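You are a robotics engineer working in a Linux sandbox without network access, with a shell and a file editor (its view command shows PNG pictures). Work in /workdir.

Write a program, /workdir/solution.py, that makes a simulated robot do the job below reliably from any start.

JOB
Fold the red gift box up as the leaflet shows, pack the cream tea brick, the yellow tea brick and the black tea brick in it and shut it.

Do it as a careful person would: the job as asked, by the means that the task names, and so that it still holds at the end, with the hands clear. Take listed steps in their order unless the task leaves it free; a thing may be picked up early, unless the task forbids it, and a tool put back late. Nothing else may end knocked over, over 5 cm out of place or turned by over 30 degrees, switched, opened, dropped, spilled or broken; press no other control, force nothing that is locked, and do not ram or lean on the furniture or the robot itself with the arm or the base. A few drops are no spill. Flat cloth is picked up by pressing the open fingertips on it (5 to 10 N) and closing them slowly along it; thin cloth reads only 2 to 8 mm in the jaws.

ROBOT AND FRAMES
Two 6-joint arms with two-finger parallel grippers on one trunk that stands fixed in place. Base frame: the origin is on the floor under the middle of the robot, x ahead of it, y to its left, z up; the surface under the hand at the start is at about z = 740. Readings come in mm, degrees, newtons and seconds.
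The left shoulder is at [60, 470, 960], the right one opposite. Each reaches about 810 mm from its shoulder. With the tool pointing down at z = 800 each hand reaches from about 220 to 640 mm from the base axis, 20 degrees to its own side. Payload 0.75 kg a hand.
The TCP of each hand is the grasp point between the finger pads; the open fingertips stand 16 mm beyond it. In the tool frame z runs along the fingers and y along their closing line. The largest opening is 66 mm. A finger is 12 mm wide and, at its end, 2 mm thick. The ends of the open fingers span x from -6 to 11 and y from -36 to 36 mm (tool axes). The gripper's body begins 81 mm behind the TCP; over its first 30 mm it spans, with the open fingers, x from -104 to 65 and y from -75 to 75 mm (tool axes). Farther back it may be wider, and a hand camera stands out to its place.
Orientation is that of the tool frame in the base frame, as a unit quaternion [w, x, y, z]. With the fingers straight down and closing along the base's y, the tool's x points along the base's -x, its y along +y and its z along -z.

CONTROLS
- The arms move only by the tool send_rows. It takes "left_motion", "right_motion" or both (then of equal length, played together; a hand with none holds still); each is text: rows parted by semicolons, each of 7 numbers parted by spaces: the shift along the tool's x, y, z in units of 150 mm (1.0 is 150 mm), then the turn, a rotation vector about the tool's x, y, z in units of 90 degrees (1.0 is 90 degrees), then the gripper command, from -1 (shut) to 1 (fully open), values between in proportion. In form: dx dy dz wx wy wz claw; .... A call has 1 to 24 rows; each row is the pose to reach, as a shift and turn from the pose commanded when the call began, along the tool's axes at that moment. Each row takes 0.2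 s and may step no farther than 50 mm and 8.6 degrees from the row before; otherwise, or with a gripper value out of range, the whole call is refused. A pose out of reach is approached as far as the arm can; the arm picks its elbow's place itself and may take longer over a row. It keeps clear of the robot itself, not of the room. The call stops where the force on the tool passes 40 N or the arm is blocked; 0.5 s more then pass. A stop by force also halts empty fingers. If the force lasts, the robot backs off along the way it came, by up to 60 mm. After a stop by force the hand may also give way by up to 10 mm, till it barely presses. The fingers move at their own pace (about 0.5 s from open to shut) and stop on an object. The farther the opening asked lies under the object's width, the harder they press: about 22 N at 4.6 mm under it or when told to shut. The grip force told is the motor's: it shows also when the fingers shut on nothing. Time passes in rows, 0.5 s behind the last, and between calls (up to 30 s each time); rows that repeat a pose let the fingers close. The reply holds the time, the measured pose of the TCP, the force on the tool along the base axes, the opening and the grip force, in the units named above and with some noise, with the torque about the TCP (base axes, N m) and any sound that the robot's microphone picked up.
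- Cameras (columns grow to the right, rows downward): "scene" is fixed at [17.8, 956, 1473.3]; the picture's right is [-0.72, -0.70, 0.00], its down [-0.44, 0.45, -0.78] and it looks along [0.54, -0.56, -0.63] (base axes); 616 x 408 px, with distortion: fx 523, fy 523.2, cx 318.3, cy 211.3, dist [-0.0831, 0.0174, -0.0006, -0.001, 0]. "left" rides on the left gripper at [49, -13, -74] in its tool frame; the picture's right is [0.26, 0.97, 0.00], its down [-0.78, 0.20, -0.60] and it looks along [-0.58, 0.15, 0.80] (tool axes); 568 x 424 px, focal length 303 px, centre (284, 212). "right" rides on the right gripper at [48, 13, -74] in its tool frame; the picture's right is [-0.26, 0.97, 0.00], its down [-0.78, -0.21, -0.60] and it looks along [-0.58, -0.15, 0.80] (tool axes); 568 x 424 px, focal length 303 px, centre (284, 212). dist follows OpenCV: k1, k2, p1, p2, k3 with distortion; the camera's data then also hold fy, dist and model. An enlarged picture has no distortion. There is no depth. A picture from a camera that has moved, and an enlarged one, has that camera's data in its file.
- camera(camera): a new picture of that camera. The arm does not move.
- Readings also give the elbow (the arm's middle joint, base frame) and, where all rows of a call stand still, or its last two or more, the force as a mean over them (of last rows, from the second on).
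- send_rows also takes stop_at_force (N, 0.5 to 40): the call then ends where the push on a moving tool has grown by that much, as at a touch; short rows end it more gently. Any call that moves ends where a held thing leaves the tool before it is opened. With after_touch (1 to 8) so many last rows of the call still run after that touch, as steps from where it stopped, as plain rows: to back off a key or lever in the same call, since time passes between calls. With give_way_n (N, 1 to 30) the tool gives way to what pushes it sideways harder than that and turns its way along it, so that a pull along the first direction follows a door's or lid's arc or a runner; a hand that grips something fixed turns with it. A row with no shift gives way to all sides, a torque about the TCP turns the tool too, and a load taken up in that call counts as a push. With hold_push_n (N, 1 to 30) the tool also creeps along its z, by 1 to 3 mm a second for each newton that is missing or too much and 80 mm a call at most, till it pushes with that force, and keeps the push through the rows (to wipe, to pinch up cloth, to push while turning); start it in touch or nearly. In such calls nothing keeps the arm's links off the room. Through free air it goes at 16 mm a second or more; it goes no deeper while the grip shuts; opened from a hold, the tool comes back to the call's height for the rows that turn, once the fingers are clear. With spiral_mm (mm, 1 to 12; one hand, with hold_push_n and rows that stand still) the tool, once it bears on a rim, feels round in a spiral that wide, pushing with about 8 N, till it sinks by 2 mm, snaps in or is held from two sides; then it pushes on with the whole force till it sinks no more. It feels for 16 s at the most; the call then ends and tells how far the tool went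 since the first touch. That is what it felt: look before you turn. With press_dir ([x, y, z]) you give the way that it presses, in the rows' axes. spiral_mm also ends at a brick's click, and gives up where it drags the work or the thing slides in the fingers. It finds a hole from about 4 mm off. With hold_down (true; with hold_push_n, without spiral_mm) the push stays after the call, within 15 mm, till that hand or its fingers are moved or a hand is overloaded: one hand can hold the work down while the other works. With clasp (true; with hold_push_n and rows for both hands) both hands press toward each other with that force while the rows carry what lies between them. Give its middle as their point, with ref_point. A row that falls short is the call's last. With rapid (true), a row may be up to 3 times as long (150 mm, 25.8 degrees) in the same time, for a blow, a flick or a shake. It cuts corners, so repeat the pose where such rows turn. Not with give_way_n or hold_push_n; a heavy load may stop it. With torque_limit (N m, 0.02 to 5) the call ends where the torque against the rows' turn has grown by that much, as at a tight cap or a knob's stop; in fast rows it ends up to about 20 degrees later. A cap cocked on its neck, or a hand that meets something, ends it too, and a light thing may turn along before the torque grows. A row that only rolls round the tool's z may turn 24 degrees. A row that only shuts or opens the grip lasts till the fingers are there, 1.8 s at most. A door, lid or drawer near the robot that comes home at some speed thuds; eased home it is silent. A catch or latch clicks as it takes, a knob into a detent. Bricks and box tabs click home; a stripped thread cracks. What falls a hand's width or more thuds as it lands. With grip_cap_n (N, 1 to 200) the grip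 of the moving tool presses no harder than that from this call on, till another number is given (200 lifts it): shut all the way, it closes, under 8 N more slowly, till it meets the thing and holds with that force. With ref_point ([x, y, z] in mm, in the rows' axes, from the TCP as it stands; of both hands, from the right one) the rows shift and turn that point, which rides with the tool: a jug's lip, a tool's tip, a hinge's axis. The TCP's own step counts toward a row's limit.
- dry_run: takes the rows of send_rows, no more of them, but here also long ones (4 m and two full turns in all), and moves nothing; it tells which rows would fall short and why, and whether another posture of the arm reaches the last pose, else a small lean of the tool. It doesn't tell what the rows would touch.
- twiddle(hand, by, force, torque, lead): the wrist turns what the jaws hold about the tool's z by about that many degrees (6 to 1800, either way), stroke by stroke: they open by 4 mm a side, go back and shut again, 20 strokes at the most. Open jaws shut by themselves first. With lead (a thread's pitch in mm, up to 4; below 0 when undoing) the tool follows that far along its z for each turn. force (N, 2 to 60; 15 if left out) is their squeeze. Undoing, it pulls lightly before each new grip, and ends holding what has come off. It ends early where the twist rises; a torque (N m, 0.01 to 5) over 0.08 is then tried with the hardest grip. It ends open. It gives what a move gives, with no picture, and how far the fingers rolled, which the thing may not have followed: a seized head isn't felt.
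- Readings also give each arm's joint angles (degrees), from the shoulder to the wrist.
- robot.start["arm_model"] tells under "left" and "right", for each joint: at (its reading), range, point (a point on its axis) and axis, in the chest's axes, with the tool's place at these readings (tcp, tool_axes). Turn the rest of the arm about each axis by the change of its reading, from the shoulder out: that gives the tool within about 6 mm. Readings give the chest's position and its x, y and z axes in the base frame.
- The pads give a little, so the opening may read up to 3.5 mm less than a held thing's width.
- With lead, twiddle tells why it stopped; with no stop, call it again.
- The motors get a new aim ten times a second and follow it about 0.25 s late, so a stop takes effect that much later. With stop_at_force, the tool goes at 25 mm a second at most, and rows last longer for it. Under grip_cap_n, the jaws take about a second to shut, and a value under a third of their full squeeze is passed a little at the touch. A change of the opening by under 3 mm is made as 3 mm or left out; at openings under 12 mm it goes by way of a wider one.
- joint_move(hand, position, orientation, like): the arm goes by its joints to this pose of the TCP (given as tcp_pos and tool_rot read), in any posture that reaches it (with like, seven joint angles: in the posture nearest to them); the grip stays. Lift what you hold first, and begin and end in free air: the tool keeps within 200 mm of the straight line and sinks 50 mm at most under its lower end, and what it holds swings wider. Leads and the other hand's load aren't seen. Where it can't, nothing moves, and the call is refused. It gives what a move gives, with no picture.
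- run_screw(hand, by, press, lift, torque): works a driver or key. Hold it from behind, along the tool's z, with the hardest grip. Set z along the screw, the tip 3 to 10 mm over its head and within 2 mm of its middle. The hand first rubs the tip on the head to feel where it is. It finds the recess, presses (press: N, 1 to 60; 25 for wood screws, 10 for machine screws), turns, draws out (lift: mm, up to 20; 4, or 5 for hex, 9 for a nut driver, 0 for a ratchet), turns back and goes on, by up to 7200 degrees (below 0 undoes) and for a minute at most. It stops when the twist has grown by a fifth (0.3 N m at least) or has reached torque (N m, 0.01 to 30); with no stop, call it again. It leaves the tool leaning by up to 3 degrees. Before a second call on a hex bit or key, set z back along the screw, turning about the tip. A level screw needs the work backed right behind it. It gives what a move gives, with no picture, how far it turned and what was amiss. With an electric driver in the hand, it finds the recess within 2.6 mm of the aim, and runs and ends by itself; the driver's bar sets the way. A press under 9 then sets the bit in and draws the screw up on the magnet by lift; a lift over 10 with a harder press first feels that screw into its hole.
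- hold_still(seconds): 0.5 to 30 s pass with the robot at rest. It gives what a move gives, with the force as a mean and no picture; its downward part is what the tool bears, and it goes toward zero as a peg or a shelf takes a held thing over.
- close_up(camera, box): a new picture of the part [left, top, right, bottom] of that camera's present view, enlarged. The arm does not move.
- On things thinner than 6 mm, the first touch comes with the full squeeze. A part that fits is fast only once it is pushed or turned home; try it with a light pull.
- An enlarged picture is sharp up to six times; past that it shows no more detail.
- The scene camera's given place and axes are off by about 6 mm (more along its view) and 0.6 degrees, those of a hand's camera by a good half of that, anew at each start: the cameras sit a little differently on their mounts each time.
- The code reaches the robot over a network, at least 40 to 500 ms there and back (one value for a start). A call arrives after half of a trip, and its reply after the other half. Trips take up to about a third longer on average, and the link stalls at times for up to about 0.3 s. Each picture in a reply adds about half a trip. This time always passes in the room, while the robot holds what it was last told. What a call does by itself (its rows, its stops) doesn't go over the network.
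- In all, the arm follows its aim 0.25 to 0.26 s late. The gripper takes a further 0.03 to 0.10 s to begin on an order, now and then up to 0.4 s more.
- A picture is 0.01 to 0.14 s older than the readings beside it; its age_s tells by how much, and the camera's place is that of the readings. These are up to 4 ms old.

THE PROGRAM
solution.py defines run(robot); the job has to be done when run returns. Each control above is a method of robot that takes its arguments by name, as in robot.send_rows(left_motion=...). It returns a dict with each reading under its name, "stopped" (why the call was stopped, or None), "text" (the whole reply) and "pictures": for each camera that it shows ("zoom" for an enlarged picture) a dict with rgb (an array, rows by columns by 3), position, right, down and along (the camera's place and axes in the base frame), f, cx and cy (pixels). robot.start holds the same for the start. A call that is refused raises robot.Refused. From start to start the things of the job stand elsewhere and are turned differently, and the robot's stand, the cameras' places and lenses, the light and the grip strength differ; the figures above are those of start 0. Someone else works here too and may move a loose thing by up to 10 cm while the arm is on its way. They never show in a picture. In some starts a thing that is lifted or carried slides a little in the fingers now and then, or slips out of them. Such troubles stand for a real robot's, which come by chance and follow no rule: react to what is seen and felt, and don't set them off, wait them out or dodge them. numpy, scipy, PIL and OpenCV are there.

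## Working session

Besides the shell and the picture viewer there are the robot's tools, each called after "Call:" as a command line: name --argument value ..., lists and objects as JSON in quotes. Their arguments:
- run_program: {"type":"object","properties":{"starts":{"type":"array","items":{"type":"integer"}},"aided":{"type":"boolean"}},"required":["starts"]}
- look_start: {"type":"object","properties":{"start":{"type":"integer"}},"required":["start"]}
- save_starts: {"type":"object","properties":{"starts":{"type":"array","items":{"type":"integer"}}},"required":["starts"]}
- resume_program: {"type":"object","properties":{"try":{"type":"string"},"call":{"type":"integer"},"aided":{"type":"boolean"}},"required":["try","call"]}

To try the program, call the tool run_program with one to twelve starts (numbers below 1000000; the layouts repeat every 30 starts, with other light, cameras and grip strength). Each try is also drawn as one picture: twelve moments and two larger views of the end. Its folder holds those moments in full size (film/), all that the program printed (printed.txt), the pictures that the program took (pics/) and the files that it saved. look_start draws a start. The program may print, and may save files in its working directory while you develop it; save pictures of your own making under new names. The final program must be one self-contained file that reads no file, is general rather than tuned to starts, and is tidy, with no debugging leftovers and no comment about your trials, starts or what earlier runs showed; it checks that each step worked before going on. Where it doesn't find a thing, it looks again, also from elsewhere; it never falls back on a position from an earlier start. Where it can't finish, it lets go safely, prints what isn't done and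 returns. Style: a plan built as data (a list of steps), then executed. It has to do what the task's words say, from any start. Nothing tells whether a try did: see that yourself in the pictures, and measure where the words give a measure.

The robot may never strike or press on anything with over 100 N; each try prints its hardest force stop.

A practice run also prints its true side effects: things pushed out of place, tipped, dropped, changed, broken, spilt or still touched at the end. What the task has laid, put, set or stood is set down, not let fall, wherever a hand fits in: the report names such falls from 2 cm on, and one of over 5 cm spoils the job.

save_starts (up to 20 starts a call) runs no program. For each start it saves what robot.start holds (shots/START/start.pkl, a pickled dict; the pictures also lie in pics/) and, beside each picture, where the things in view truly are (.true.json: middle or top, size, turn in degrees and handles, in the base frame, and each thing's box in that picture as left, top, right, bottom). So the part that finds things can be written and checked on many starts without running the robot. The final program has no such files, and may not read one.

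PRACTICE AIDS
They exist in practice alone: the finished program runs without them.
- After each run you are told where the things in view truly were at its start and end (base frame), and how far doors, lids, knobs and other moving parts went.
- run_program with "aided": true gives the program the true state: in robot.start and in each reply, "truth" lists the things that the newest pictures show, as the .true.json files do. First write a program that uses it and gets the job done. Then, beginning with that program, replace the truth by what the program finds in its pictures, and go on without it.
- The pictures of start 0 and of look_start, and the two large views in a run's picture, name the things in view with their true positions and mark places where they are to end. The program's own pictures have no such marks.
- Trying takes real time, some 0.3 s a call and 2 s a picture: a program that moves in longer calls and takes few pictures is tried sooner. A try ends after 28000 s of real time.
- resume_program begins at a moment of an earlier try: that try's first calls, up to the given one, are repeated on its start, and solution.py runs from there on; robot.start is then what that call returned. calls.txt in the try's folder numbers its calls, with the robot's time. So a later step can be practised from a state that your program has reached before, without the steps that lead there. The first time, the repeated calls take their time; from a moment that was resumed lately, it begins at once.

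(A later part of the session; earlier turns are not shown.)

```bash
cd /workdir && cat src/a_geom.py src/b_box.py src/c_view.py src/d_fit.py src/e_arm.py
```

```text
import numpy as np
import cv2
from scipy import linalg, ndimage
from scipy.spatial.transform import Rotation

UP = np.array([0.0, 0.0, 1.0])


# ---------------------------------------------------------------- rigid poses

def unit(v):
    v = np.asarray(v, float)
    return v / np.linalg.norm(v)


def rot(axis, degrees):
    return cv2.Rodrigues(unit(axis) * np.radians(degrees))[0]


def pose(R=None, p=(0, 0, 0)):
    T = np.eye(4)
    if R is not None:
        T[:3, :3] = R
    T[:3, 3] = p
    return T


def inv(T):
    return pose(T[:3, :3].T, -T[:3, :3].T @ T[:3, 3])


def apply(T, points):
    return np.asarray(points, float) @ T[:3, :3].T + T[:3, 3]


def about(point, axis, degrees):
    """The motion that turns about the line through point along axis."""
    R, point = rot(axis, degrees), np.asarray(point, float)
    return pose(R, point - R @ point)


def twist(x):
    """A small motion from a shift (mm) and a rotation vector (degrees)."""
    return pose(cv2.Rodrigues(np.radians(x[3:6]))[0], x[:3])


def untwist(T):
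    return np.r_[T[:3, 3], np.degrees(Rotation.from_matrix(T[:3, :3]).as_rotvec())]


def blend(A, B, s):
    turn = Rotation.from_matrix(A[:3, :3].T @ B[:3, :3]).as_rotvec()
    return pose(A[:3, :3] @ Rotation.from_rotvec(s * turn).as_matrix(), (1 - s) * A[:3, 3] + s * B[:3, 3])


def axes(z, y):
    """Tool axes with the fingers along z that close, as nearly as may be, along y."""
    z = unit(z)
    x = unit(np.cross(y, z))
    return np.column_stack([x, np.cross(z, x), z])


def flat(x, y, yaw, z=0.0):
    return pose(rot(UP, yaw), (x, y, z))


def yaw_of(T):
    return float(np.degrees(np.arctan2(T[1, 0], T[0, 0])))


def wrap(degrees):
    return (degrees + 180.0) % 360.0 - 180.0


# ---------------------------------------------------------------- the box
# Box frame: origin on the table under the floor's middle, x to the right side, y to the lid.

CARD = 3.0
MID = CARD / 2


class Panel:
    """A flat piece of the blank; it turns upward about its crease, which is its outline's last edge."""

    def __init__(self, parent, outline, creases=()):
        self.parent = parent
        self.outline = np.array(outline, float)
        a, b = self.outline[-1], self.outline[0]
        self.pivot = np.r_[(a + b) / 2, MID]
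        along = unit(np.r_[b - a, 0])
        out = np.cross(UP, along)
        self.out = out * np.sign(out[:2] @ (self.outline.mean(0) - a))
        self.axis = np.cross(self.out, UP)
        self.length = float(((self.outline - a) @ self.out[:2]).max())
        self.creases = set(creases) | {len(outline) - 1}


def both_halves(half):
    return half + [(-x, y) for x, y in reversed(half)]


def make_panels():
    panels = {
        "floor": Panel(None, both_halves([(101.5, -61.5), (101.5, 61.5)]), (0, 1, 2)),
        "front": Panel("floor", both_halves([(102.2, -61.5), (102.2, -106.5)]), (1,)),
        "top": Panel("front", both_halves([(98.6, -106.5), (98.5, -113.3)]), (1,)),
        "inner": Panel("top", both_halves([(98.5, -113.3), (95.7, -156.8), (73, -156.8), (71.3, -159.8),
                                           (40.2, -159.8), (38.5, -156.8)])),
        "back": Panel("floor", both_halves([(101, 61.5), (101, 106.5)]), (1,)),
        "lid": Panel("back", both_halves([(97.3, 106.5), (97.3, 219.5)]), (0, 1, 2)),
        "flap": Panel("lid", both_halves([(91.6, 219.5), (80.5, 255.7)])),
    }
    for name, s in (("right", 1), ("left", -1)):
        def mirrored(points):
            return [(s * x, y) for x, y in points]
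        panels[name + " side"] = Panel(
            "floor", mirrored([(101.5, -58.2), (146, -58.2), (146, 58.2), (101.5, 58.2)]), (0, 2))
        panels[name + " front ear"] = Panel(
            name + " side", mirrored([(104.6, -58.2), (104.6, -117.1), (134.4, -117.1), (144.2, -97.2), (144.2, -58.2)]))
        panels[name + " back ear"] = Panel(
            name + " side", mirrored([(104.6, 58.2), (104.6, 110), (134.4, 110), (144.2, 90.2), (144.2, 58.2)]))
        panels[name + " wing"] = Panel(
            "lid", mirrored([(97.3, 112.6), (102.7, 112.8), (112.4, 119), (121.8, 131), (133.6, 152.3),
                             (133.6, 197.5), (97.3, 212.8)]))
    return panels


PANELS = make_panels()
SLOTS = [np.array([(s * 37.4, -53), (s * 74.2, -53), (s * 74.2, -57.3), (s * 37.4, -57.3)]) for s in (1, -1)]


def panel_poses(angles):
    """For each panel, the motion from its place in the flat blank to its place at these fold angles."""
    poses = {}
    for name, panel in PANELS.items():
        poses[name] = np.eye(4) if panel.parent is None else \
            poses[panel.parent] @ about(panel.pivot, panel.axis, angles.get(name, 0.0))
    return poses


# ---------------------------------------------------------------- pictures

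class View:
    """One picture with its lens; `read` is the camera's pose as the robot gives it."""

    def __init__(self, name, picture):
        self.name = name
        self.rgb = np.asarray(picture["rgb"])[..., :3]
        given = np.column_stack([picture["right"], picture["down"], picture["along"]])
        left, _, right = np.linalg.svd(given)
        self.read = pose(left @ right, picture["position"])
        self.f = np.array([picture["f"], picture.get("fy", picture["f"])], float)
        self.centre = np.array([picture["cx"], picture["cy"]], float) - 0.5
        self.dist = picture.get("dist")
        self.height, self.width = self.rgb.shape[:2]
        self.hidden = np.zeros((self.height, self.width), bool)
        smooth = cv2.GaussianBlur(self.rgb.astype(np.float32), (0, 0), 0.8)
        self.smooth = smooth
        self.redness = smooth[..., 0] - (smooth[..., 1] + smooth[..., 2]) / 2
        self.red_share = self.redness / (smooth[..., 0] + 8)

    def project(self, points):
        """Pixels of points that are given in the camera's frame."""
        xy = points[..., :2] / np.maximum(points[..., 2:], 1.0)
        if self.dist is not None:
            k1, k2, p1, p2, k3 = self.dist
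            x, y = xy[..., 0], xy[..., 1]
            r2 = np.minimum(x * x + y * y, 1.5)
            gain = 1 + r2 * (k1 + r2 * (k2 + r2 * k3))
            xy = np.stack([x * gain + 2 * p1 * x * y + p2 * (r2 + 2 * x * x),
                           y * gain + p1 * (r2 + 2 * y * y) + 2 * p2 * x * y], -1)
        return xy * self.f + self.centre

    def shows(self, pixels, margin=2):
        x, y = pixels[..., 0], pixels[..., 1]
        inside = (x >= margin) & (x < self.width - 1 - margin) & (y >= margin) & (y < self.height - 1 - margin)
        return inside & ~self.hidden[np.clip(y, 0, self.height - 1).astype(int), np.clip(x, 0, self.width - 1).astype(int)]

    @staticmethod
    def sample(image, pixels):
        return ndimage.map_coordinates(image, [pixels[..., 1], pixels[..., 0]], order=1, mode="nearest")

    def hide(self, camera, hulls, margin=5):
        """Marks what these convex bodies cover."""
        mask = np.zeros(self.hidden.shape, np.uint8)
        for hull in hulls:
            seen = apply(inv(camera), hull)
            near, far = seen[seen[:, 2] < 8], seen[seen[:, 2] >= 8]
            cuts = [a + (b - a) * (8 - a[2]) / (b[2] - a[2]) for a in near for b in far]
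            if len(far):
                pixels = np.clip(self.project(np.vstack([far] + cuts)), -20000, 20000)
                cv2.fillConvexPoly(mask, cv2.convexHull(np.int32(pixels)), 1)
        self.hidden |= cv2.dilate(mask, np.ones((2 * margin + 1,) * 2, np.uint8)) > 0


# ---------------------------------------------------------------- fitting the box to pictures

def make_rim(spacing=4.0):
    """Points along the cut edges of the blank, with each edge's outward normal and its panel."""
    points, normals, owners = [], [], []
    for index, panel in enumerate(PANELS.values()):
        ring = panel.outline
        sense = np.sign(np.sum(ring[:, 0] * np.roll(ring[:, 1], -1) - ring[:, 1] * np.roll(ring[:, 0], -1)))
        for k, a in enumerate(ring):
            edge = ring[(k + 1) % len(ring)] - a
            count = int(np.linalg.norm(edge) / spacing)
            if k in panel.creases:
                continue
            for s in (np.arange(count) + 0.5) / max(count, 1):
                points.append(np.r_[a + s * edge, MID])
                normals.append(sense * unit([edge[1], -edge[0], 0]))
                owners.append(index)
    return np.array(points), np.array(normals), np.array(owners)


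RIM, RIM_NORMAL, RIM_OWNER = make_rim()


def inside_outline(outline, xy):
    a, b = outline, np.roll(outline, -1, 0)
    x, y = xy[..., :1], xy[..., 1:2]
    rise = np.where(b[:, 1] == a[:, 1], 1e-9, b[:, 1] - a[:, 1])
    crossed = ((a[:, 1] > y) != (b[:, 1] > y)) & (x < a[:, 0] + (y - a[:, 1]) * (b[:, 0] - a[:, 0]) / rise)
    return crossed.sum(-1) % 2 == 1


def first_hit(poses, eye, targets, skip):
    """How far along the rays from eye to targets (1 is at the target) a panel other than `skip` is met."""
    nearest = np.full(len(targets), np.inf)
    for index, (name, panel) in enumerate(PANELS.items()):
        back = inv(poses[name])
        start, ray = apply(back, eye), (targets - eye) @ back[:3, :3].T
        face = MID + MID * np.sign(start[2] - MID)
        s = (face - start[2]) / np.where(np.abs(ray[:, 2]) < 1e-9, 1e-9, ray[:, 2])
        hit = (s > 0) & (skip != index) & inside_outline(panel.outline, start[:2] + s[:, None] * ray[:, :2])
        nearest = np.where(hit, np.minimum(nearest, s), nearest)
    return nearest


def place_points(poses, points, owners):
    stack = np.array(list(poses.values()))[owners]
    return np.einsum("nij,nj->ni", stack[:, :3, :3], points) + stack[:, :3, 3]


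def match_rim(view, camera, angles, reach):
    """Finds, near each rim point that the camera (a pose in the box frame) sees, where the red face ends."""
    poses, eye, back = panel_poses(angles), camera[:3, 3], inv(camera)
    stack = np.array(list(poses.values()))[RIM_OWNER]
    sight = eye - place_points(poses, RIM, RIM_OWNER)
    facing = np.einsum("ni,ni->n", stack[:, :3, 2], sight) / np.linalg.norm(sight, axis=1)
    points = RIM + np.outer(np.sign(facing), UP) * MID
    placed = place_points(poses, points, RIM_OWNER)
    seen = apply(back, placed)
    pixels = view.project(seen)
    outward = view.project(apply(back, place_points(poses, points + RIM_NORMAL, RIM_OWNER))) - pixels
    along = view.project(apply(back, place_points(poses, points + np.cross(UP, RIM_NORMAL), RIM_OWNER))) - pixels
    normal = np.c_[along[:, 1], -along[:, 0]] / (np.linalg.norm(along, axis=1, keepdims=True) + 1e-9)
    normal *= np.sign(np.sum(normal * outward, 1, keepdims=True))
    keep = (seen[:, 2] > 30) & (np.abs(facing) > 0.12) & view.shows(pixels)
    keep &= first_hit(poses, eye, placed, RIM_OWNER) > 0.99
    index = np.flatnonzero(keep)
    steps = np.arange(-reach - 1.0, reach + 1.01, 0.5)
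    line = pixels[index, None] + steps[:, None] * normal[index, None]
    profile = view.sample(view.redness, line)
    fall = (profile[:, :-4] - profile[:, 4:]) / (np.maximum(profile[:, :-4], 0) + 12)
    fall *= view.shows(line[:, 2:-2]) & (view.sample(view.red_share, line[:, :-4]) > 0.25)
    slope = (profile[:, 1:-3] - profile[:, 3:-1]) * (fall > 0.12)
    steps = steps[2:-2]
    best = np.argmax(slope * np.exp(-0.5 * (steps / reach) ** 2), 1)
    rows = np.arange(len(index))
    inner = np.clip(best, 1, len(steps) - 2)
    low, mid, high = (slope[rows, inner + k] for k in (-1, 0, 1))
    offset = steps[best] + 0.5 * np.clip(0.5 * (low - high) / np.minimum(low - 2 * mid + high, -1e-6), -1, 1)
    found = (slope[rows, best] > 1.5) & (best == inner)
    sought, index = RIM_OWNER[index], index[found]
    return (points[index], RIM_OWNER[index], normal[index], pixels[index] + offset[found, None] * normal[index]), sought


# ---------------------------------------------------------------- the arms

HANDS = ("left", "right")
FULL_OPENING = 66.0
JOINTS = [0, 1, 3, 4, 5, 6]
UPPER_ARM, FOREARM, HAND = np.array([59.55, 0, 300.0]), 300.0, 199.7
TOOL_AT_ZERO = np.array([[0.0, 0, 1], [0, 1, 0], [-1, 0, 0]])
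TIP = np.array([3.2, 0.0, 16.0])                # the middle between the fingertips, in the tool frame


def from_reading(position, quaternion):
    w, x, y, z = quaternion
    return pose(Rotation.from_quat([x, y, z, w]).as_matrix(), position)


def spin(axis, degrees):
    """A turn about the x (0), y (1) or z (2) axis."""
    c, s = np.cos(np.radians(degrees)), np.sin(np.radians(degrees))
    i, j = (axis + 1) % 3, (axis + 2) % 3
    R = np.eye(3)
    R[i, i], R[i, j], R[j, i], R[j, j] = c, -s, s, c
    return R


def camera_mount(hand):
    side = 1 if hand == "left" else -1
    return pose(spin(2, -90 - 14.88 * side) @ spin(0, 36.6) @ spin(2, 180), (48.55, -12.9 * side, -74.8))


def finger_hull(side, opening):
    """The corners of one finger in the tool frame."""
    rings = [(16, -1.7, 8.1, 0, 2), (-39, -21, 19.5, 5, 26), (-56, -28, 27, 7, 27), (-81, -22, 22, 9, 30)]
    return np.array([(x, side * (opening / 2 + y), z) for z, x0, x1, y0, y1 in rings for x in (x0, x1) for y in (y0, y1)])


def block(xs, ys, zs):
    return np.array([(x, y, z) for x in xs for y in ys for z in zs], float)


HAND_BLOCKS = [block((-36, 36), (-75, 75), (-112, -81)), block((34, 65), (-28, 28), (-92, -62)),
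               block((-135, -75), (-25, 25), (-150, -92)), block((-80, 30), (-32, 32), (-215, -110))]


class Chain:
    """The six joints of one arm."""

    def __init__(self, hand, start):
        model = start["arm_model"][hand]
        self.mirror = -1 if hand == "left" else 1
        self.shoulder = np.add(start["chest position"], model["point"][1])
        self.range = np.array(model["range"])[JOINTS]

    def forward(self, q):
        """The tool's pose, and a point on each joint's axis with its direction."""
        m = self.mirror
        R1 = spin(2, m * q[0])
        R3 = R1 @ spin(1, q[1] + q[2] - 90)
        R4 = R3 @ spin(0, m * q[3])
        R5 = R4 @ spin(1, q[4])
        elbow = self.shoulder + R1 @ spin(1, q[1]) @ UPPER_ARM
        wrist = elbow + FOREARM * R3[:, 0]
        return (pose(R5 @ spin(0, m * q[5]) @ TOOL_AT_ZERO, wrist + HAND * R5[:, 0]),
                np.array([self.shoulder, self.shoulder, elbow, wrist, wrist, wrist]),
                np.array([m * UP, R1[:, 1], R1[:, 1], m * R3[:, 0], R4[:, 1], m * R5[:, 0]]))

    def inverse(self, T):
        """The joint angles for a pose, elbow up and wrist bent down, and their least distance from a limit."""
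        m, upper = self.mirror, np.linalg.norm(UPPER_ARM)
        wrist = T[:3, 3] - HAND * T[:3, 2] - self.shoulder
        far = np.linalg.norm(wrist)
        excess = max(far - upper - FOREARM, 0)
        bend = np.arccos(np.clip((far ** 2 - upper ** 2 - FOREARM ** 2) / (2 * upper * FOREARM), -1, 1))
        lean = np.arctan2(np.hypot(*wrist[:2]), wrist[2]) - np.arctan2(FOREARM * np.sin(bend), upper + FOREARM * np.cos(bend))
        crank = np.arctan2(UPPER_ARM[0], UPPER_ARM[2])
        q = np.degrees([m * np.arctan2(wrist[1], wrist[0]), lean - crank, bend + crank, 0, 0, 0])
        W = (spin(2, m * q[0]) @ spin(1, q[1] + q[2] - 90)).T @ T[:3, :3] @ TOOL_AT_ZERO.T
        q[3:] = np.degrees([m * np.arctan2(W[1, 0], -W[2, 0]), np.arccos(np.clip(W[0, 0], -1, 1)), m * np.arctan2(W[0, 1], W[0, 2])])
        room = min((q - self.range[:, 0]).min(), (self.range[:, 1] - q).min(), np.degrees(bend) - 10 - excess, q[4] - 8)
        return q, float(room)

    def load(self, q):
        """The torque (N m) of the arm's weight on each joint."""
        T, points, directions = self.forward(q)
        torque = np.zeros(6)
        for middle, weight, joints in (((points[1] + points[2]) / 2, 8.8, 2), ((points[2] + points[3]) / 2, 8.8, 4),
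                                       ((points[3] + T[:3, 3]) / 2 - 12 * T[:3, 0], 9.8, 6)):
            lever = middle - points[:joints]
            torque[:joints] += weight * (lever[:, 0] * directions[:joints, 1] - lever[:, 1] * directions[:joints, 0]) / 1000
        return torque

    def hulls(self, q, opening):
        """Convex parts that enclose the arm; the first two are the fingers."""
        T, points, directions = self.forward(q)
        parts = [apply(T, part) for part in [finger_hull(1, opening), finger_hull(-1, opening)] + HAND_BLOCKS]
        for a, b in ((points[1], points[2]), (points[2], points[3])):
            link = pose(axes(b - a, directions[1]), a)
            parts.append(apply(link, block((-45, 45), (-50, 50), (-40, np.linalg.norm(b - a) + 30))))
        return parts
```

```bash
cd /workdir && cat src/f_belief.py src/g_rig.py
```

```text
# ---------------------------------------------------------------- what is known

FOLDS = [name for name in PANELS if name != "floor"]


def carries(fold, name):
    return name is not None and (name == fold or carries(fold, PANELS[name].parent))


CARRIES = np.array([[carries(fold, name) for fold in FOLDS] for name in PANELS], float)


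def turn_effect(point, axis):
    """What one degree about an axis does to all points, as a shift at the origin and a turn."""
    turn = np.radians(axis)
    return np.r_[np.cross(point, turn), turn]


def pose_effects(T):
    return np.column_stack([np.r_[a, 0, 0, 0] for a in T[:3, :3].T] + [turn_effect(T[:3, 3], a) for a in T[:3, :3].T])


class Belief:
    """A Kalman filter over the errors of arms and cameras, the box's pose and its fold angles."""

    GIVING = [1, 2, 4]

    def __init__(self, chains, table):
        spreads = {"scene": [6, 6, 10, 0.6, 0.6, 0.6], "table": [3], "box": [0] * 6, "folds": [0] * len(FOLDS)}
        for hand in HANDS:
            spreads[hand + " joints"] = [2, 1, 1, 3, 3, 3]
            spreads[hand + " give"] = [0.04, 0.06, 0.2]
            spreads[hand + " mount"] = [2.5, 2.5, 3.5, 0.35, 0.35, 0.35]
        ends = np.cumsum([len(s) for s in spreads.values()])
        self.at = {name: np.arange(end - len(s), end) for (name, s), end in zip(spreads.items(), ends)}
        self.P = np.diag(np.concatenate(list(spreads.values())) ** 2.0)
        self.x = np.zeros(len(self.P))
        self.x[self.at["table"]] = table
        self.chains = chains

    @property
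    def table(self):
        return float(self.x[self.at["table"]][0])

    @property
    def box(self):
        x, y, yaw, lift, roll, pitch = self.x[self.at["box"]]
        return flat(x, y, yaw, self.table + lift) @ pose(spin(0, roll) @ spin(1, pitch))

    @property
    def angles(self):
        return dict(zip(FOLDS, self.x[self.at["folds"]]))

    def spread(self, fold):
        k = self.at["folds"][FOLDS.index(fold)]
        return float(np.sqrt(self.P[k, k]))

    def reset(self, index, value, spread):
        self.x[index] = value
        self.P[index, :] = self.P[:, index] = 0
        self.P[index, index] = np.square(spread)

    def set_box(self, T, shift, turn):
        self.reset(self.at["box"], [T[0, 3], T[1, 3], yaw_of(T), 0, 0, 0], [shift, shift, turn, 0.05, 0.02, 0.02])

    def set_fold(self, fold, angle, spread):
        self.reset(self.at["folds"][FOLDS.index(fold)], angle, spread)

    def joint_error(self, hand, q):
        error = self.x[self.at[hand + " joints"]].copy()
        error[self.GIVING] += self.x[self.at[hand + " give"]] * self.extra_load(hand, q)
        return error

    def extra_load(self, hand, q):
        return self.chains[hand].load(q)[self.GIVING] - [9, 4, 0]

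    def tool(self, hand, q):
        """Where the tool truly is when its joints read q."""
        return self.chains[hand].forward(q + self.joint_error(hand, q))[0]

    def camera(self, view):
        """The true pose of a picture's camera, and how each unknown moves it."""
        effects = np.zeros((6, len(self.x)))
        if view.name == "scene":
            T = view.read @ twist(self.x[self.at["scene"]])
            effects[:, self.at["scene"]] = pose_effects(T)
            return T, effects
        hand, chain = view.name, self.chains[view.name]
        q = chain.inverse(view.read @ inv(camera_mount(hand)))[0]
        tool, points, directions = chain.forward(q + self.joint_error(hand, q))
        T = tool @ camera_mount(hand) @ twist(self.x[self.at[hand + " mount"]])
        joints = np.column_stack([turn_effect(p, d) for p, d in zip(points, directions)])
        effects[:, self.at[hand + " joints"]] = joints
        effects[:, self.at[hand + " give"]] = joints[:, self.GIVING] * self.extra_load(hand, q)
        effects[:, self.at[hand + " mount"]] = pose_effects(T)
        return T, effects

    @staticmethod
    def levers(view, camera, points, normal):
        """Pixels of points, and how far a shift and a turn of them moves each along its normal in the picture."""
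        seen = apply(inv(camera), points)
        pull = normal * view.f / seen[:, 2:]
        pull = np.c_[pull, -np.sum(pull * seen[:, :2], 1) / seen[:, 2]] @ camera[:3, :3].T
        return view.project(seen), np.c_[pull, np.cross(points, pull)]

    def rim_misses(self, view, wobble, match):
        """How far (pixels) matched rim points lie off their targets, and the slopes of that."""
        points, owners, normal, target = match
        camera, effects = self.camera(view)
        camera, box, poses = camera @ twist(wobble), self.box, panel_poses(self.angles)
        pixels, levers = self.levers(view, camera, apply(box, place_points(poses, points, owners)), normal)
        effects = -effects
        effects[2, self.at["table"]] = 1
        effects[:, self.at["box"]] = pose_effects(flat(*box[:2, 3], 0, box[2, 3]))[:, [0, 1, 5, 2, 3, 4]]
        effects[:, self.at["box"][4:]] = pose_effects(box)[:, 3:5]
        creases = [(box @ poses[fold], PANELS[fold]) for fold in FOLDS]
        effects[:, self.at["folds"]] = np.column_stack([turn_effect(apply(T, p.pivot), T[:3, :3] @ p.axis) for T, p in creases])
        slopes = levers @ effects
        slopes[:, self.at["folds"]] *= CARRIES[owners]
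        return np.sum((pixels - target) * normal, 1), slopes, -levers @ pose_effects(camera)

    def see_box(self, views, reaches=(28, 28, 20, 14, 9, 6, 4, 3)):
        """Takes in pictures of the box; returns the share of the rim in sight that is where the model puts it."""
        n, mean = len(self.x), self.x.copy()
        wobble = np.tile([0.4, 0.4, 0.4, 0.08, 0.08, 0.08], len(views))
        prior = linalg.block_diag(self.P, np.diag(wobble ** 2))
        values, vectors = np.linalg.eigh(prior)
        root = vectors * np.sqrt(np.maximum(values, 0))
        z, matches = np.zeros(len(prior)), []
        for reach in reaches:
            for turn in range(3):
                shift = root @ z
                self.x = mean + shift[:n]
                wobbles = shift[n:].reshape(-1, 6)
                if turn == 0:
                    matches = [match_rim(view, inv(self.box) @ self.camera(view)[0] @ twist(w), self.angles, reach)
                               for view, w in zip(views, wobbles)]
                H, g, misses = np.eye(len(z)), z.copy(), []
                for k, view in enumerate(views):
                    miss, slopes, own = self.rim_misses(view, wobbles[k], matches[k][0])
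                    J = slopes @ root[:n] + own @ root[n + 6 * k:n + 6 * k + 6]
                    width = np.clip(np.linalg.norm(J, axis=1), 0.8, max(reach / 4, 0.8))
                    weight = 1 / (1 + (miss / width) ** 2) ** 2 / (1.5 * width) ** 2
                    H += J.T @ (weight[:, None] * J)
                    g += J.T @ (weight * miss)
                    misses.append(miss)
                z = z - np.linalg.solve(H, g)
        self.x = mean + (root @ z)[:n]
        self.P = root[:n] @ np.linalg.solve(H, root[:n].T)
        tried, met = np.zeros(len(PANELS)), np.zeros(len(PANELS))
        for (match, sought), miss in zip(matches, misses):
            tried += np.bincount(sought, minlength=len(PANELS))
            met += np.bincount(match[1][np.abs(miss) < 1.5], minlength=len(PANELS))
        return met, tried

    def update(self, miss, slopes, noise):
        gain = np.linalg.solve(slopes @ self.P @ slopes.T + np.diag(np.square(noise)), slopes @ self.P).T
        self.x = self.x - gain @ miss
        self.P = self.P - gain @ slopes @ self.P

    def see_fingers(self, view):
        """Finds how the camera sits on its mount from the outline of the open fingers."""
        index = self.at[view.name + " mount"]
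        edges = [((-1.68, 33, 15.9), (-0.349, 0.094, -1), np.arange(3, 45, 2.0)), ((-1.68, 33, 15.9), (1, 0, 0), np.arange(2, 9.0)),
                 ((8.14, 35, 15.9), (0.206, 0.419, -1), np.arange(3, 36, 1.5))]
        rows = np.array([np.array([np.add(a, np.multiply(s, d)), d, (2, 42, -5)]) * [1, side, 1]
                         for side in (1, -1) for a, d, steps in edges for s in steps])
        points, along, core = rows[:, 0], rows[:, 1], rows[:, 2]
        mean, P, brightness = self.x.copy(), self.P.copy(), view.smooth.max(2)
        for reach in (22, 22, 12, 6, 3, 3):
            camera = camera_mount(view.name) @ twist(self.x[index])
            pixels, ahead, middle = (view.project(apply(inv(camera), p)) for p in (points, points + along, core))
            normal = (ahead - pixels)[:, ::-1] * [1, -1]
            normal *= np.sign(np.sum((pixels - middle) * normal, 1, keepdims=True)) / np.linalg.norm(normal, axis=1, keepdims=True)
            steps = np.arange(-reach - 0.5, reach + 0.51, 0.25)
            profile = view.sample(brightness, pixels[:, None] + steps[:, None] * normal[:, None])
            rise = profile[:, 4:] - profile[:, :-4]
            miss = -steps[2:-2][np.argmax(rise / (profile[:, :-4] + 30) ** 0.3, 1)]
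            slopes = np.zeros((len(miss), len(mean)))
            slopes[:, index] = -self.levers(view, camera, points, normal)[1] @ pose_effects(camera)
            noise = np.maximum(reach / 3, 1.5) * (1 + (4 * miss / reach) ** 2) + 100 * (rise.max(1) < 4)
            before = miss + slopes @ (mean - self.x)
            self.x, self.P = mean.copy(), P.copy()
            self.update(before, slopes, noise)
        return float(np.mean(np.abs(miss) < 1))


# ---------------------------------------------------------------- moving

class Trouble(Exception):
    """A step that cannot be done."""


SAG = np.array([0, 0.16, 0.06, 0.6, 0.1, 2.0])              # degrees for each N m of the arm's weight
SOFTNESS = np.array([0.15, 0.2, 0.14, 0.5, 0.2, 2.0])       # degrees for each N m from outside
STICTION = np.array([0.14, 0.45, 0.14, 0.14, 0.22, 0.16])   # degrees by which a joint trails without load
STICTION_LOAD = np.array([0, 0.075, 0.06, 0, 0, 0])


class Arm:
    """Turns wanted true poses into aims that allow for the arm's errors, sag and friction."""

    def __init__(self, hand, chain, belief, start):
        self.hand, self.chain, self.belief = hand, chain, belief
        self.opening = FULL_OPENING
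        self.bias = np.zeros(6)
        self.note(start)
        self.rest()

    def rest(self):
        """After a stop the robot's aim is the pose that it reads."""
        self.aim, self.sent, self.way = self.chain.forward(self.q)[0], self.q.copy(), np.zeros(6)

    def note(self, reply):
        hand = self.hand
        self.q = self.chain.inverse(from_reading(reply[hand + "_tcp_pos"], reply[hand + "_tool_rot"]))[0]
        self.width = reply[hand + "_gripper_width"]
        self.force = np.array(reply[hand + "_wrist_force"])

    @property
    def tool(self):
        return self.belief.tool(self.hand, self.q)

    @property
    def tip(self):
        return apply(self.tool, TIP)

    def hulls(self):
        return self.chain.hulls(self.q + self.belief.joint_error(self.hand, self.q), self.width)

    def reading_for(self, T):
        q, room = self.chain.inverse(T)
        if room < -4:
            raise Trouble(f"the {self.hand} hand does not reach {np.round(T[:3, 3])}")
        return q - self.belief.joint_error(self.hand, q)

    def aims(self, readings, pushes):
        """The poses to ask for so that the joints pass through these readings, pushing with these forces."""
        out, last = [], self.sent
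        for q, push in zip(readings, pushes):
            load = self.chain.load(q)
            self.way = np.clip(self.way + (q - last) / 0.06, -1, 1)
            asked = q - SAG * load - self.bias + self.way * (STICTION + STICTION_LOAD * np.abs(load))
            if push is not None:
                T, points, directions = self.chain.forward(q)
                asked += SOFTNESS * (np.cross(directions, apply(T, TIP) - points) @ push) / 1000
            out.append(self.chain.forward(asked)[0])
            last = q
        self.sent = last
        return out


def spaced(start, poses, speed):
    """Poses from start through the given ones, at most `speed` mm (a degree counts as 4 mm) apart."""
    out = []
    for end in poses:
        step = untwist(inv(start) @ end)
        count = max(int(np.ceil(max(np.linalg.norm(step[:3]), 4 * np.linalg.norm(step[3:])) / speed)), 1)
        out += [blend(start, end, (k + 1) / count) for k in range(count)]
        start = end
    return out


class Rig:
    """The robot: moves in true poses, and pictures that feed the belief."""

    def __init__(self, robot):
        self.robot = robot
        chains = {hand: Chain(hand, robot.start) for hand in HANDS}
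        self.belief = Belief(chains, 740.0)
        self.arms = {hand: Arm(hand, chains[hand], self.belief, robot.start) for hand in HANDS}
        self.sounds = []

    def note(self, reply):
        for arm in self.arms.values():
            arm.note(reply)
        self.sounds += [line for line in reply["text"].splitlines() if "sound" in line or "heard" in line]

    def play(self, tracks, **options):
        """Sends, for each hand, rows of (aim, opening)."""
        count = max(len(track) for track in tracks.values())
        rows = {hand: [] for hand in tracks}
        last = {hand: self.arms[hand].aim for hand in tracks}
        for k in range(count):
            now = {hand: track[min(k, len(track) - 1)] for hand, track in tracks.items()}
            steps = np.array([untwist(inv(last[hand]) @ now[hand][0]) for hand in tracks])
            parts = int(max(np.linalg.norm(steps[:, :3], axis=1).max() / 48, np.linalg.norm(steps[:, 3:], axis=1).max() / 8)) + 1
            for hand, (aim, opening) in now.items():
                rows[hand] += [(blend(last[hand], aim, (j + 1) / parts), opening) for j in range(parts)]
                last[hand] = aim
        for first in range(0, len(rows[hand]), 20):
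            texts = {}
            for hand in tracks:
                arm, batch = self.arms[hand], rows[hand][first:first + 20]
                numbers = [np.r_[untwist(inv(arm.aim) @ aim) / ([150] * 3 + [90] * 3), 2 * opening / FULL_OPENING - 1]
                           for aim, opening in batch]
                texts[hand + "_motion"] = "; ".join(" ".join(f"{v:.6f}" for v in row) for row in numbers)
                arm.aim, arm.opening = batch[-1]
            reply = self.robot.send_rows(**texts, **options)
            self.note(reply)
            if reply["stopped"]:
                for hand in tracks:
                    self.arms[hand].rest()
                return reply["stopped"]
        return None

    def track(self, hand, poses, opening=None, push=None, speed=12.0):
        """Rows through these true poses; opening and push may be given for each pose."""
        arm, readings, openings, pushes = self.arms[hand], [], [], []
        start, was = self.belief.tool(hand, arm.sent), arm.opening
        for k, end in enumerate(poses):
            wanted = was if opening is None else opening[k] if np.ndim(opening) else opening
            part = spaced(start, [end], speed)
            readings += [arm.reading_for(T) for T in part]
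            openings += list(np.linspace(was, wanted, len(part) + 1)[1:])
            pushes += [push[k] if np.ndim(push) == 2 else push] * len(part)
            start, was = end, wanted
        return list(zip(arm.aims(readings, pushes), np.clip(openings, 0, FULL_OPENING)))

    def go(self, hand, *poses, cap=None, **how):
        return self.play({hand: self.track(hand, poses, **how)}, **({} if cap is None else {"grip_cap_n": cap}))

    def stiffness(self, hand):
        """The force (N) that each mm of lag of the fingertips stands for."""
        T, points, directions = self.arms[hand].chain.forward(self.arms[hand].q)
        J = np.cross(directions, apply(T, TIP) - points)
        return np.linalg.inv(J.T @ (np.radians(SOFTNESS)[:, None] * J) / 1000 + 0.1 * np.eye(3))

    def force_through(self, hand, poses, pushes, limit=24.0, every=4, within=1.5, **how):
        """Follows poses against a load: what the tips lag behind is added to the expected pushes."""
        arm, extra = self.arms[hand], np.zeros(3)
        pushes = np.broadcast_to(pushes, (len(poses), 3))
        parts = [range(k, min(k + every, len(poses))) for k in range(0, len(poses), every)]
        for n, part in enumerate(parts + [[len(poses) - 1]] * 4):
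            wanted = np.array([pushes[k] + extra for k in part])
            wanted *= np.minimum(1, limit / (np.linalg.norm(wanted, axis=1, keepdims=True) + 1e-9))
            if self.go(hand, *[poses[k] for k in part], push=wanted, **how):
                break
            lag = apply(poses[part[-1]], TIP) - arm.tip
            if n >= len(parts) - 1 and (np.linalg.norm(lag) < within or n >= len(parts) and np.linalg.norm(wanted[-1]) > limit - 0.1):
                break
            extra = wanted[-1] - pushes[part[-1]] + self.stiffness(hand) @ lag
        return wanted[-1]

    def settle(self, hand, within=1.0, tries=3):
        """In free air: trims the aim till the fingertips are where they were sent."""
        arm = self.arms[hand]
        for _ in range(tries):
            if np.linalg.norm(arm.tip - apply(self.belief.tool(hand, arm.sent), TIP)) < within:
                break
            error = arm.q - arm.sent
            overshot = error * arm.way > 0
            arm.bias += np.clip(error, -0.5, 0.5) * (np.abs(error) > 0.06)
            arm.way = np.where(overshot & (np.abs(error) > 0.12), -np.sign(error), arm.way)
            self.play({hand: [(aim, arm.opening) for aim in arm.aims([arm.sent], [None])]})

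    def swing(self, hand, goal, opening=None):
        """Goes by the joints from the present pose to another."""
        arm = self.arms[hand]
        start, end = arm.sent, arm.reading_for(goal)
        count = int(np.max(np.abs(end - start) / [4.5, 4.5, 4.5, 7, 7, 7.5])) + 2
        ease = (1 - np.cos(np.linspace(0, np.pi, count + 1)[1:])) / 4 + np.linspace(0, 0.5, count + 1)[1:]
        aims = arm.aims([start + s * (end - start) for s in ease], [None] * count)
        self.play({hand: [(aim, arm.opening if opening is None else opening) for aim in aims]})

    def view(self, name):
        view = View(name, self.robot.camera(camera=name)["pictures"][name])
        view.hide(self.belief.camera(view)[0], [part for hand, arm in self.arms.items()
                                                for part in arm.hulls()[:2 if hand == name else None]])
        return view
```

```bash
cd /workdir && cat src/n_dbg.py src/n_exp.py src/x_1.py src/x_2.py
```

```text
import pickle,os,sys
from PIL import Image
np.set_printoptions(precision=1,suppress=True,linewidth=200)
TN={'front':'front wall','top':'wall top','inner':'inner wall','back':'back wall','flap':'lid flap','left wing':'left lid wing','right wing':'right lid wing'}
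class Spy:
    """counts calls, remembers the truth"""
    def __init__(s,robot,n=0): s.r=robot; s.n=n; s.start=robot.start; s.Refused=robot.Refused; s.truth={}; s.keep(robot.start); s.log=[]
    def keep(s,r):
        s.fresh=set()
        for t in r.get('truth') or []:
            if t['name']!='tea brick': s.truth[t['name']]=t; s.fresh.add(t['name'])
        s.bricks=[t for t in r.get('truth') or [] if t['name']=='tea brick']
        if 'clock' in r: s.clock=r['clock']
    def __getattr__(s,name):
        def call(**k):
            s.n+=1
            r=getattr(s.r,name)(**k); s.keep(r); s.last=r
            extra=[l for l in r['text'].splitlines() if not l.startswith(('clock','left_','right_','chest','left joints','right joints')) and 'times; it' not in l and 'stops so far' not in l]
            if extra and name not in('camera','close_up'): print('   [%d]'%s.n,extra)
            return r
        return call
    def angles(s):
        return {f:s.truth['red gift box '+TN.get(f,f)]['now'] for f in FOLDS if 'red gift box '+TN.get(f,f) in s.fresh}
    def show(s,tag=''):
        b=s.truth['red gift box']
        print('[%d %.0fs]'%(s.n,s.clock),tag,'box',[int(a) for a in b['centre']],int(b['yaw']),'tilt',b['tilt'],' '.join('%s=%d'%(''.join(w[0] for w in f.split()) if ' ' in f else f,a) for f,a in s.angles().items() if abs(a)>.5))
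def save(rig,tag):
    r=rig.robot; rig.robot=None
    pickle.dump((r.n,rig),open(f'ck_{r.n}.pkl','wb')) if False else pickle.dump((r.n,{k:v for k,v in rig.__dict__.items() if k not in('belief','arms')},{k:v for k,v in rig.belief.__dict__.items() if k!='chains'},{h:{k:v for k,v in a.__dict__.items() if k not in('chain','belief')} for h,a in rig.arms.items()},{h:a.chain.__dict__ for h,a in rig.arms.items()}),open(f'ck_{r.n}.pkl','wb'))
    rig.robot=r; print('checkpoint',tag,'call',r.n)
def load(robot,path):
    n,rd,bd,ad,cd=pickle.load(open('/workdir/runs/'+path,'rb'))
    rig=Rig.__new__(Rig); rig.__dict__.update(rd); rig.robot=Spy(robot,n)
    ch={}
    for h in HANDS: ch[h]=Chain.__new__(Chain); ch[h].__dict__.update(cd[h])
    rig.belief=Belief.__new__(Belief); rig.belief.__dict__.update(bd); rig.belief.chains=ch; rig.arms={}
    for h in HANDS:
        a=Arm.__new__(Arm); a.__dict__.update(ad[h]); a.chain=ch[h]; a.belief=rig.belief; rig.arms[h]=a
    return rig
def snap(rig,tag,at=(0,0,20),size=170):
    """scene close-up round a point of the box frame; prints the truth"""
    if not hasattr(rig,'scene'): return
    v=View('scene',rig.scene); P=apply(inv(v.read),apply(rig.belief.box,at)); u=v.project(P); w=size*v.f[0]/P[2]
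    w=max(w,52); box=[int(max(u[0]-w,0)),int(max(u[1]-w*.66,0)),int(min(u[0]+w,v.width)),int(min(u[1]+w*.66,v.height))]
    im=np.ascontiguousarray(rig.robot.close_up(camera='scene',box=box)['pictures']['zoom']['rgb'])
    im=np.uint8(255*np.clip(im/np.percentile(im,99),0,1)**.7)
    cv2.putText(im,'%d %s'%(rig.robot.n,tag),(4,18),0,.6,(255,255,0),2); Image.fromarray(im).save('snap_%04d.jpg'%rig.robot.n)
    rig.robot.show(tag)
def overlay(rig,view,tag=''):
    be=rig.belief; C=inv(be.box)@be.camera(view)[0]; im=np.uint8(255*np.clip(view.rgb/np.percentile(view.rgb,99),0,1)**.7)
    (pts,own,nrm,tg),_=match_rim(view,C,be.angles,3); poses=panel_poses(be.angles)
    for n,P in PANELS.items():
        X=apply(inv(C)@poses[n],np.c_[P.outline,np.full(len(P.outline),MID)])
        if X[:,2].min()>10: cv2.polylines(im,[np.int32(view.project(X)*16)],True,(0,255,255),1,cv2.LINE_AA,4)
    for t in tg: im[int(np.clip(t[1]+.5,0,view.height-1)),int(np.clip(t[0]+.5,0,view.width-1))]=(255,255,0)
    cv2.putText(im,'%d %s %s'%(rig.robot.n,view.name,tag),(4,18),0,.6,(255,255,0),2); Image.fromarray(im).save('snap_%04d%s.jpg'%(rig.robot.n,view.name[0]))
def hand_pose(tip,z,y):
    R=axes(z,y); return pose(R,np.asarray(tip)-R@TIP)
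def best(rig,hand,T):
    F=T@about(TIP,UP,180)
    return max((T,F),key=lambda A:min(rig.arms[hand].chain.inverse(A)[1],20)-abs(rig.arms[hand].chain.inverse(A)[0][5])/20)
def look_pose(rig,hand,target,far,lean,roll):
    ch=rig.arms[hand].chain; out=unit(np.r_[(target-ch.shoulder)[:2],0]); side=np.cross(UP,out)
    R=rot(side,-lean[0])@rot(out,lean[1])@rot(UP,roll)@axes(-UP,side)
    sight=R@unit([-.4,0,.9])
    return pose(R,target-far*sight-R@camera_mount(hand)[:3,3])
def lift(T,z): return pose(None,z*UP)@T
def st(rig,h,tag=''):
    a=rig.arms[h]; B=inv(rig.belief.box); print('  ',tag,h,'tips',apply(B@a.tool,TIP+[0,a.width/2,0]),apply(B@a.tool,TIP-[0,a.width/2,0]),'w',a.width,'F',a.force,'grip',rig.robot.last.get(h+'_finger_force'),ang(rig))
def ang(rig):
    b=rig.robot.truth['red gift box']
    return '| t%s '%b['tilt']+' '.join('%s=%.1f'%(''.join(w[0] for w in f.split()) if ' ' in f else f,a) for f,a in rig.robot.angles().items() if abs(a)>.15)
def true_box(rig):
    b=rig.robot.truth['red gift box']; rig.belief.set_box(flat(*b['centre'][:2],b['yaw']),1,1); B=rig.belief.box
    return B,B[:3,0],B[:3,1]
def sync(rig):
    """belief <- truth"""
    r=rig.robot; b=r.truth['red gift box']; be=rig.belief
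    be.set_box(flat(*b['centre'][:2],b['yaw']),1,1)
    for f,a in r.angles().items(): be.set_fold(f,a,1)
    return be.box
def posture(B,toward,lean,closing):
    """toward, closing in box frame"""
    d=B[:3,:3]@unit(np.r_[toward,0][:3]); z=rot(np.cross(UP,d),lean)@-UP
    return axes(z,B[:3,:3]@np.r_[closing,0][:3])
def flipbest(rig,h,R,p):
    return best(rig,h,pose(R,p-R@TIP))[:3,:3]
def at(R,p,point=TIP): return pose(R,p-R@point)
def finger(R,d,w):
    """tool point: inner tip edge of the finger that lies toward d"""
    return TIP+[0,np.sign(R[:,1]@d)*w/2,0]
def travel(rig,h,T,opening=None,high=110):
    arm=rig.arms[h]; now=rig.belief.tool(h,arm.sent); z=rig.belief.table+high
    up=lambda A: lift(A,max(z-apply(A,TIP)[2],0))
    if apply(now,TIP)[2]<z-1: rig.go(h,up(now),speed=20)
    rig.swing(h,up(T),opening=opening); rig.go(h,T,speed=16)
def park(rig,h,high=110):
    s=1 if h=='left' else -1
    travel(rig,h,at(axes(-UP,[0,1,0]),np.array([330,s*330,rig.belief.table+max(high,200)])),high=high)
def hold(rig,h,spot,toward,lean=25,f=18,high=110,closing=None):
    B=rig.belief.box; p=apply(B,spot); R=flipbest(rig,h,posture(B,toward,lean,toward if closing is None else closing),p); T=at(R,p)
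    travel(rig,h,lift(T,8),opening=0,high=high); rig.go(h,T,T,push=[-f/2*UP,-f*UP])
def unhold(rig,h,up=70):
    T=rig.belief.tool(h,rig.arms[h].sent); rig.go(h,pose(None,-up*T[:3,2])@T)
def pinch_ear(rig,h,s):
    B=rig.belief.box; u,v=s*B[:3,0],B[:3,1]; arm=rig.arms[h]
    inner=apply(B,(s*97,76,.5)); w=52; ax=np.cross(UP,u)
    T0=best(rig,h,hand_pose(inner+u*w/2,-UP,u)); T=about(inner,ax,2.5)@T0
    travel(rig,h,lift(T,6),opening=w); rig.go(h,T,push=-4*UP)
    rig.go(h,T,T,T,T,T,T,opening=0,push=-4*UP,cap=10)
    T=lift(T0,-2.5); rig.go(h,T,push=-5*UP); st(rig,h,'pinched')
    return T
def rock_side(rig,h,s,T,a=45):
    B=rig.belief.box; ax=np.cross(UP,s*B[:3,0]); piv=apply(B,(s*101.5,80,-1))
    rig.go(h,*[about(piv,ax,-b)@T for b in np.arange(5,a+1,5)],push=-4*UP,cap=18,speed=10); st(rig,h,'rocked')
    P=about(piv,ax,-18)@T
    rig.go(h,*[about(piv,ax,-b)@T for b in np.arange(a,17,-5)],P,speed=14); rig.go(h,lift(P,2),lift(P,4),opening=46,cap=200); rig.go(h,pose(None,-40*P[:3,2])@P)
def sweep(rig,h,name,along,top,r,lean=35,w=30,k=.22,start=None,back=True,side_lean=0):
    be=rig.belief; P=PANELS[name]; F=be.box@panel_poses(be.angles)[P.parent]; arm=rig.arms[h]
    out=be.box[:3,:3]@P.out; piv=apply(F,P.pivot+along*P.axis); ax=F[:3,:3]@P.axis
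    R=flipbest(rig,h,posture(be.box,P.out,lean,P.out),piv+r*out); pt=finger(R,out,w)
    def arc(a):
        M=rot(ax,a); p=piv+M@(r*out-MID*UP); p[2]=max(p[2],be.table+1.5); return at(R,p,pt)
    a0=be.angles[name] if start is None else start
    T=arc(0); far=pose(None,(P.length-r+10)*out)@T
    travel(rig,h,far,opening=w); rig.go(h,T,speed=6)
    s=np.arange(5,top+.1,5.)
    f=rig.force_through(h,[arc(a) for a in s],[rot(ax,a)@UP*k*44.5/r*max(min(a-a0,13+.42*(a-13)),0) for a in s],every=6,speed=8); st(rig,h,'top %s'%f)
    if back:
        s=np.arange(top,.58*(top-13)-12,-10)
        rig.go(h,*[arc(a) for a in s],push=[f*max(1-3*j/len(s),0) for j in range(len(s))],speed=12); rig.go(h,pose(None,20*out+50*UP)@arc(s[-1]),speed=16); st(rig,h,'rest')
def start_lift(rig,h,edge,out,path,G,lean=7,closing_lean=0,ft=4,steps=1):
    """edge, out in box frame; path: list of (inward, up)"""
    be=rig.belief; B=be.box; arm=rig.arms[h]; o=B[:3,:3]@np.r_[out,0]; p=apply(B,(*edge,0))
    R=flipbest(rig,h,posture(B,out,lean,out),p); pt=finger(R,o,66)
    T=at(R,p+4*o,pt); travel(rig,h,lift(T,7),opening=66); rig.go(h,T,T,push=[-4*UP,-9*UP])
    dz=(apply(arm.tool,pt)-p)[2]; T=lift(T,dz); st(rig,h,'down %.1f'%dz)
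    rig.go(h,T,T,T,T,T,opening=0,push=-9*UP-G*.7*o,cap=G); st(rig,h,'closed')
    for part in np.array_split(np.array(path),steps):
        rig.go(h,*[pose(None,-a*o+b*UP)@T for a,b in part],push=[-G*o+UP*ft*min(b/15,1) for a,b in part],speed=6); st(rig,h,'lifted')
    P=be.tool(h,arm.sent); rig.go(h,pose(None,8*o)@P,pose(None,12*o+10*UP)@P,opening=[66,66],cap=200); st(rig,h,'released')
def side_path(top): return [(44.5*(1-np.cos(a)),44.5*np.sin(a)) for a in np.radians(np.arange(2.5,top+1,2.5))]
def run(robot):
    robot=Spy(robot); rig=Rig(robot); be=rig.belief; rig.scene=robot.start['pictures']['scene']
    b=robot.truth['red gift box']; be.set_box(flat(*b['centre'][:2],b['yaw']),5,2); be.reset(be.at['table'],740,1)
    for h in HANDS:
        be.see_fingers(View(h,robot.start['pictures'][h]))
        arm=rig.arms[h]; T=pose(axes(-UP,[0,1,0]),[300,330*(1 if h=='left' else -1),1000]); x,y,z,w=Rotation.from_matrix(T[:3,:3]).as_quat()
        rig.note(robot.joint_move(hand=h,position=T[:3,3].tolist(),orientation=[w,x,y,z])); arm.aim=T; arm.sent=arm.q.copy()
    for h in HANDS:
        arm=rig.arms[h]; home=be.tool(h,arm.sent)
        for at,far,lean,roll in [((0,30),320,(0,0),0),((0,0),260,(20,0),80),((0,40),230,(20,-25),0),((0,0),260,(20,0),-80),((0,0),220,(10,25),0)]:
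            T=look_pose(rig,h,apply(be.box,[*at,0]),far,lean,roll)
            if arm.chain.inverse(T)[1]<3: print('skip'); continue
            rig.swing(h,T); e0=arm.tip-apply(T,TIP); eq=arm.q-arm.sent; rig.settle(h); e1=arm.tip-apply(T,TIP)
            v=rig.view(h); met,tried=be.see_box([v]); print(h,robot.n,met.sum(),tried.sum(),e0,e1,'cal',arm.tip-apply(T,TIP)-e1,eq.round(2).tolist())
        rig.swing(h,home)
    save(rig,'calibrated')
    # touch tests
    for h,at in (('left',(-60,20,3)),('right',(0,-20,3))):
        arm=rig.arms[h]; B=be.box; home=be.tool(h,arm.sent)
        out=unit(np.r_[(B[:3,3]-arm.chain.shoulder)[:2],0])
        T=best(rig,h,hand_pose(apply(B,at),-UP+.45*out,np.cross(UP,out)))
        rig.swing(h,pose(None,60*UP)@T,opening=0); rig.go(h,pose(None,8*UP)@T); print(apply(inv(B),arm.tip),arm.force)
        for f in (0,2,5,10,15):
            rig.go(h,T,push=-f*UP); print(f,apply(inv(B),arm.tip),arm.force)
        rig.go(h,pose(None,60*UP)@T); rig.swing(h,home,opening=66)
def run(robot):
    rig=load(robot,'010_start12/ck_37.pkl'); be=rig.belief
    snap(rig,'pre',(0,0,0),300); B=sync(rig)
    h='left'; T=pinch_ear(rig,h,-1)
    G=flat(400,0,-93,B[2,3]); T2=G@inv(B)@T
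    rig.go(h,lift(T,2),lift(T2,2),speed=10); be.set_box(G,1,1); rig.go(h,T2,push=-3*UP)
    rig.go(h,T2,T2,opening=56,cap=200); park(rig,h); snap(rig,'L1',(0,0,0),300); sync(rig)
    save(rig,'L1')
    for h,o,s,G in (('right','left',1,7),('left','right',-1,12)):
        park(rig,h); hold(rig,o,(-s*30,0,1),(-s,0)); snap(rig,'hold',(0,0,0),200); sync(rig)
        start_lift(rig,h,(s*146,0),(s,0),side_path(40),G,steps=4); snap(rig,'started',(0,0,0),200); sync(rig)
        if be.angles[h+' side']<4: unhold(rig,o); continue
        sweep(rig,h,h+' side',0,130,35); unhold(rig,o); snap(rig,'swept',(0,0,0),200); sync(rig)
    save(rig,'sides')
```

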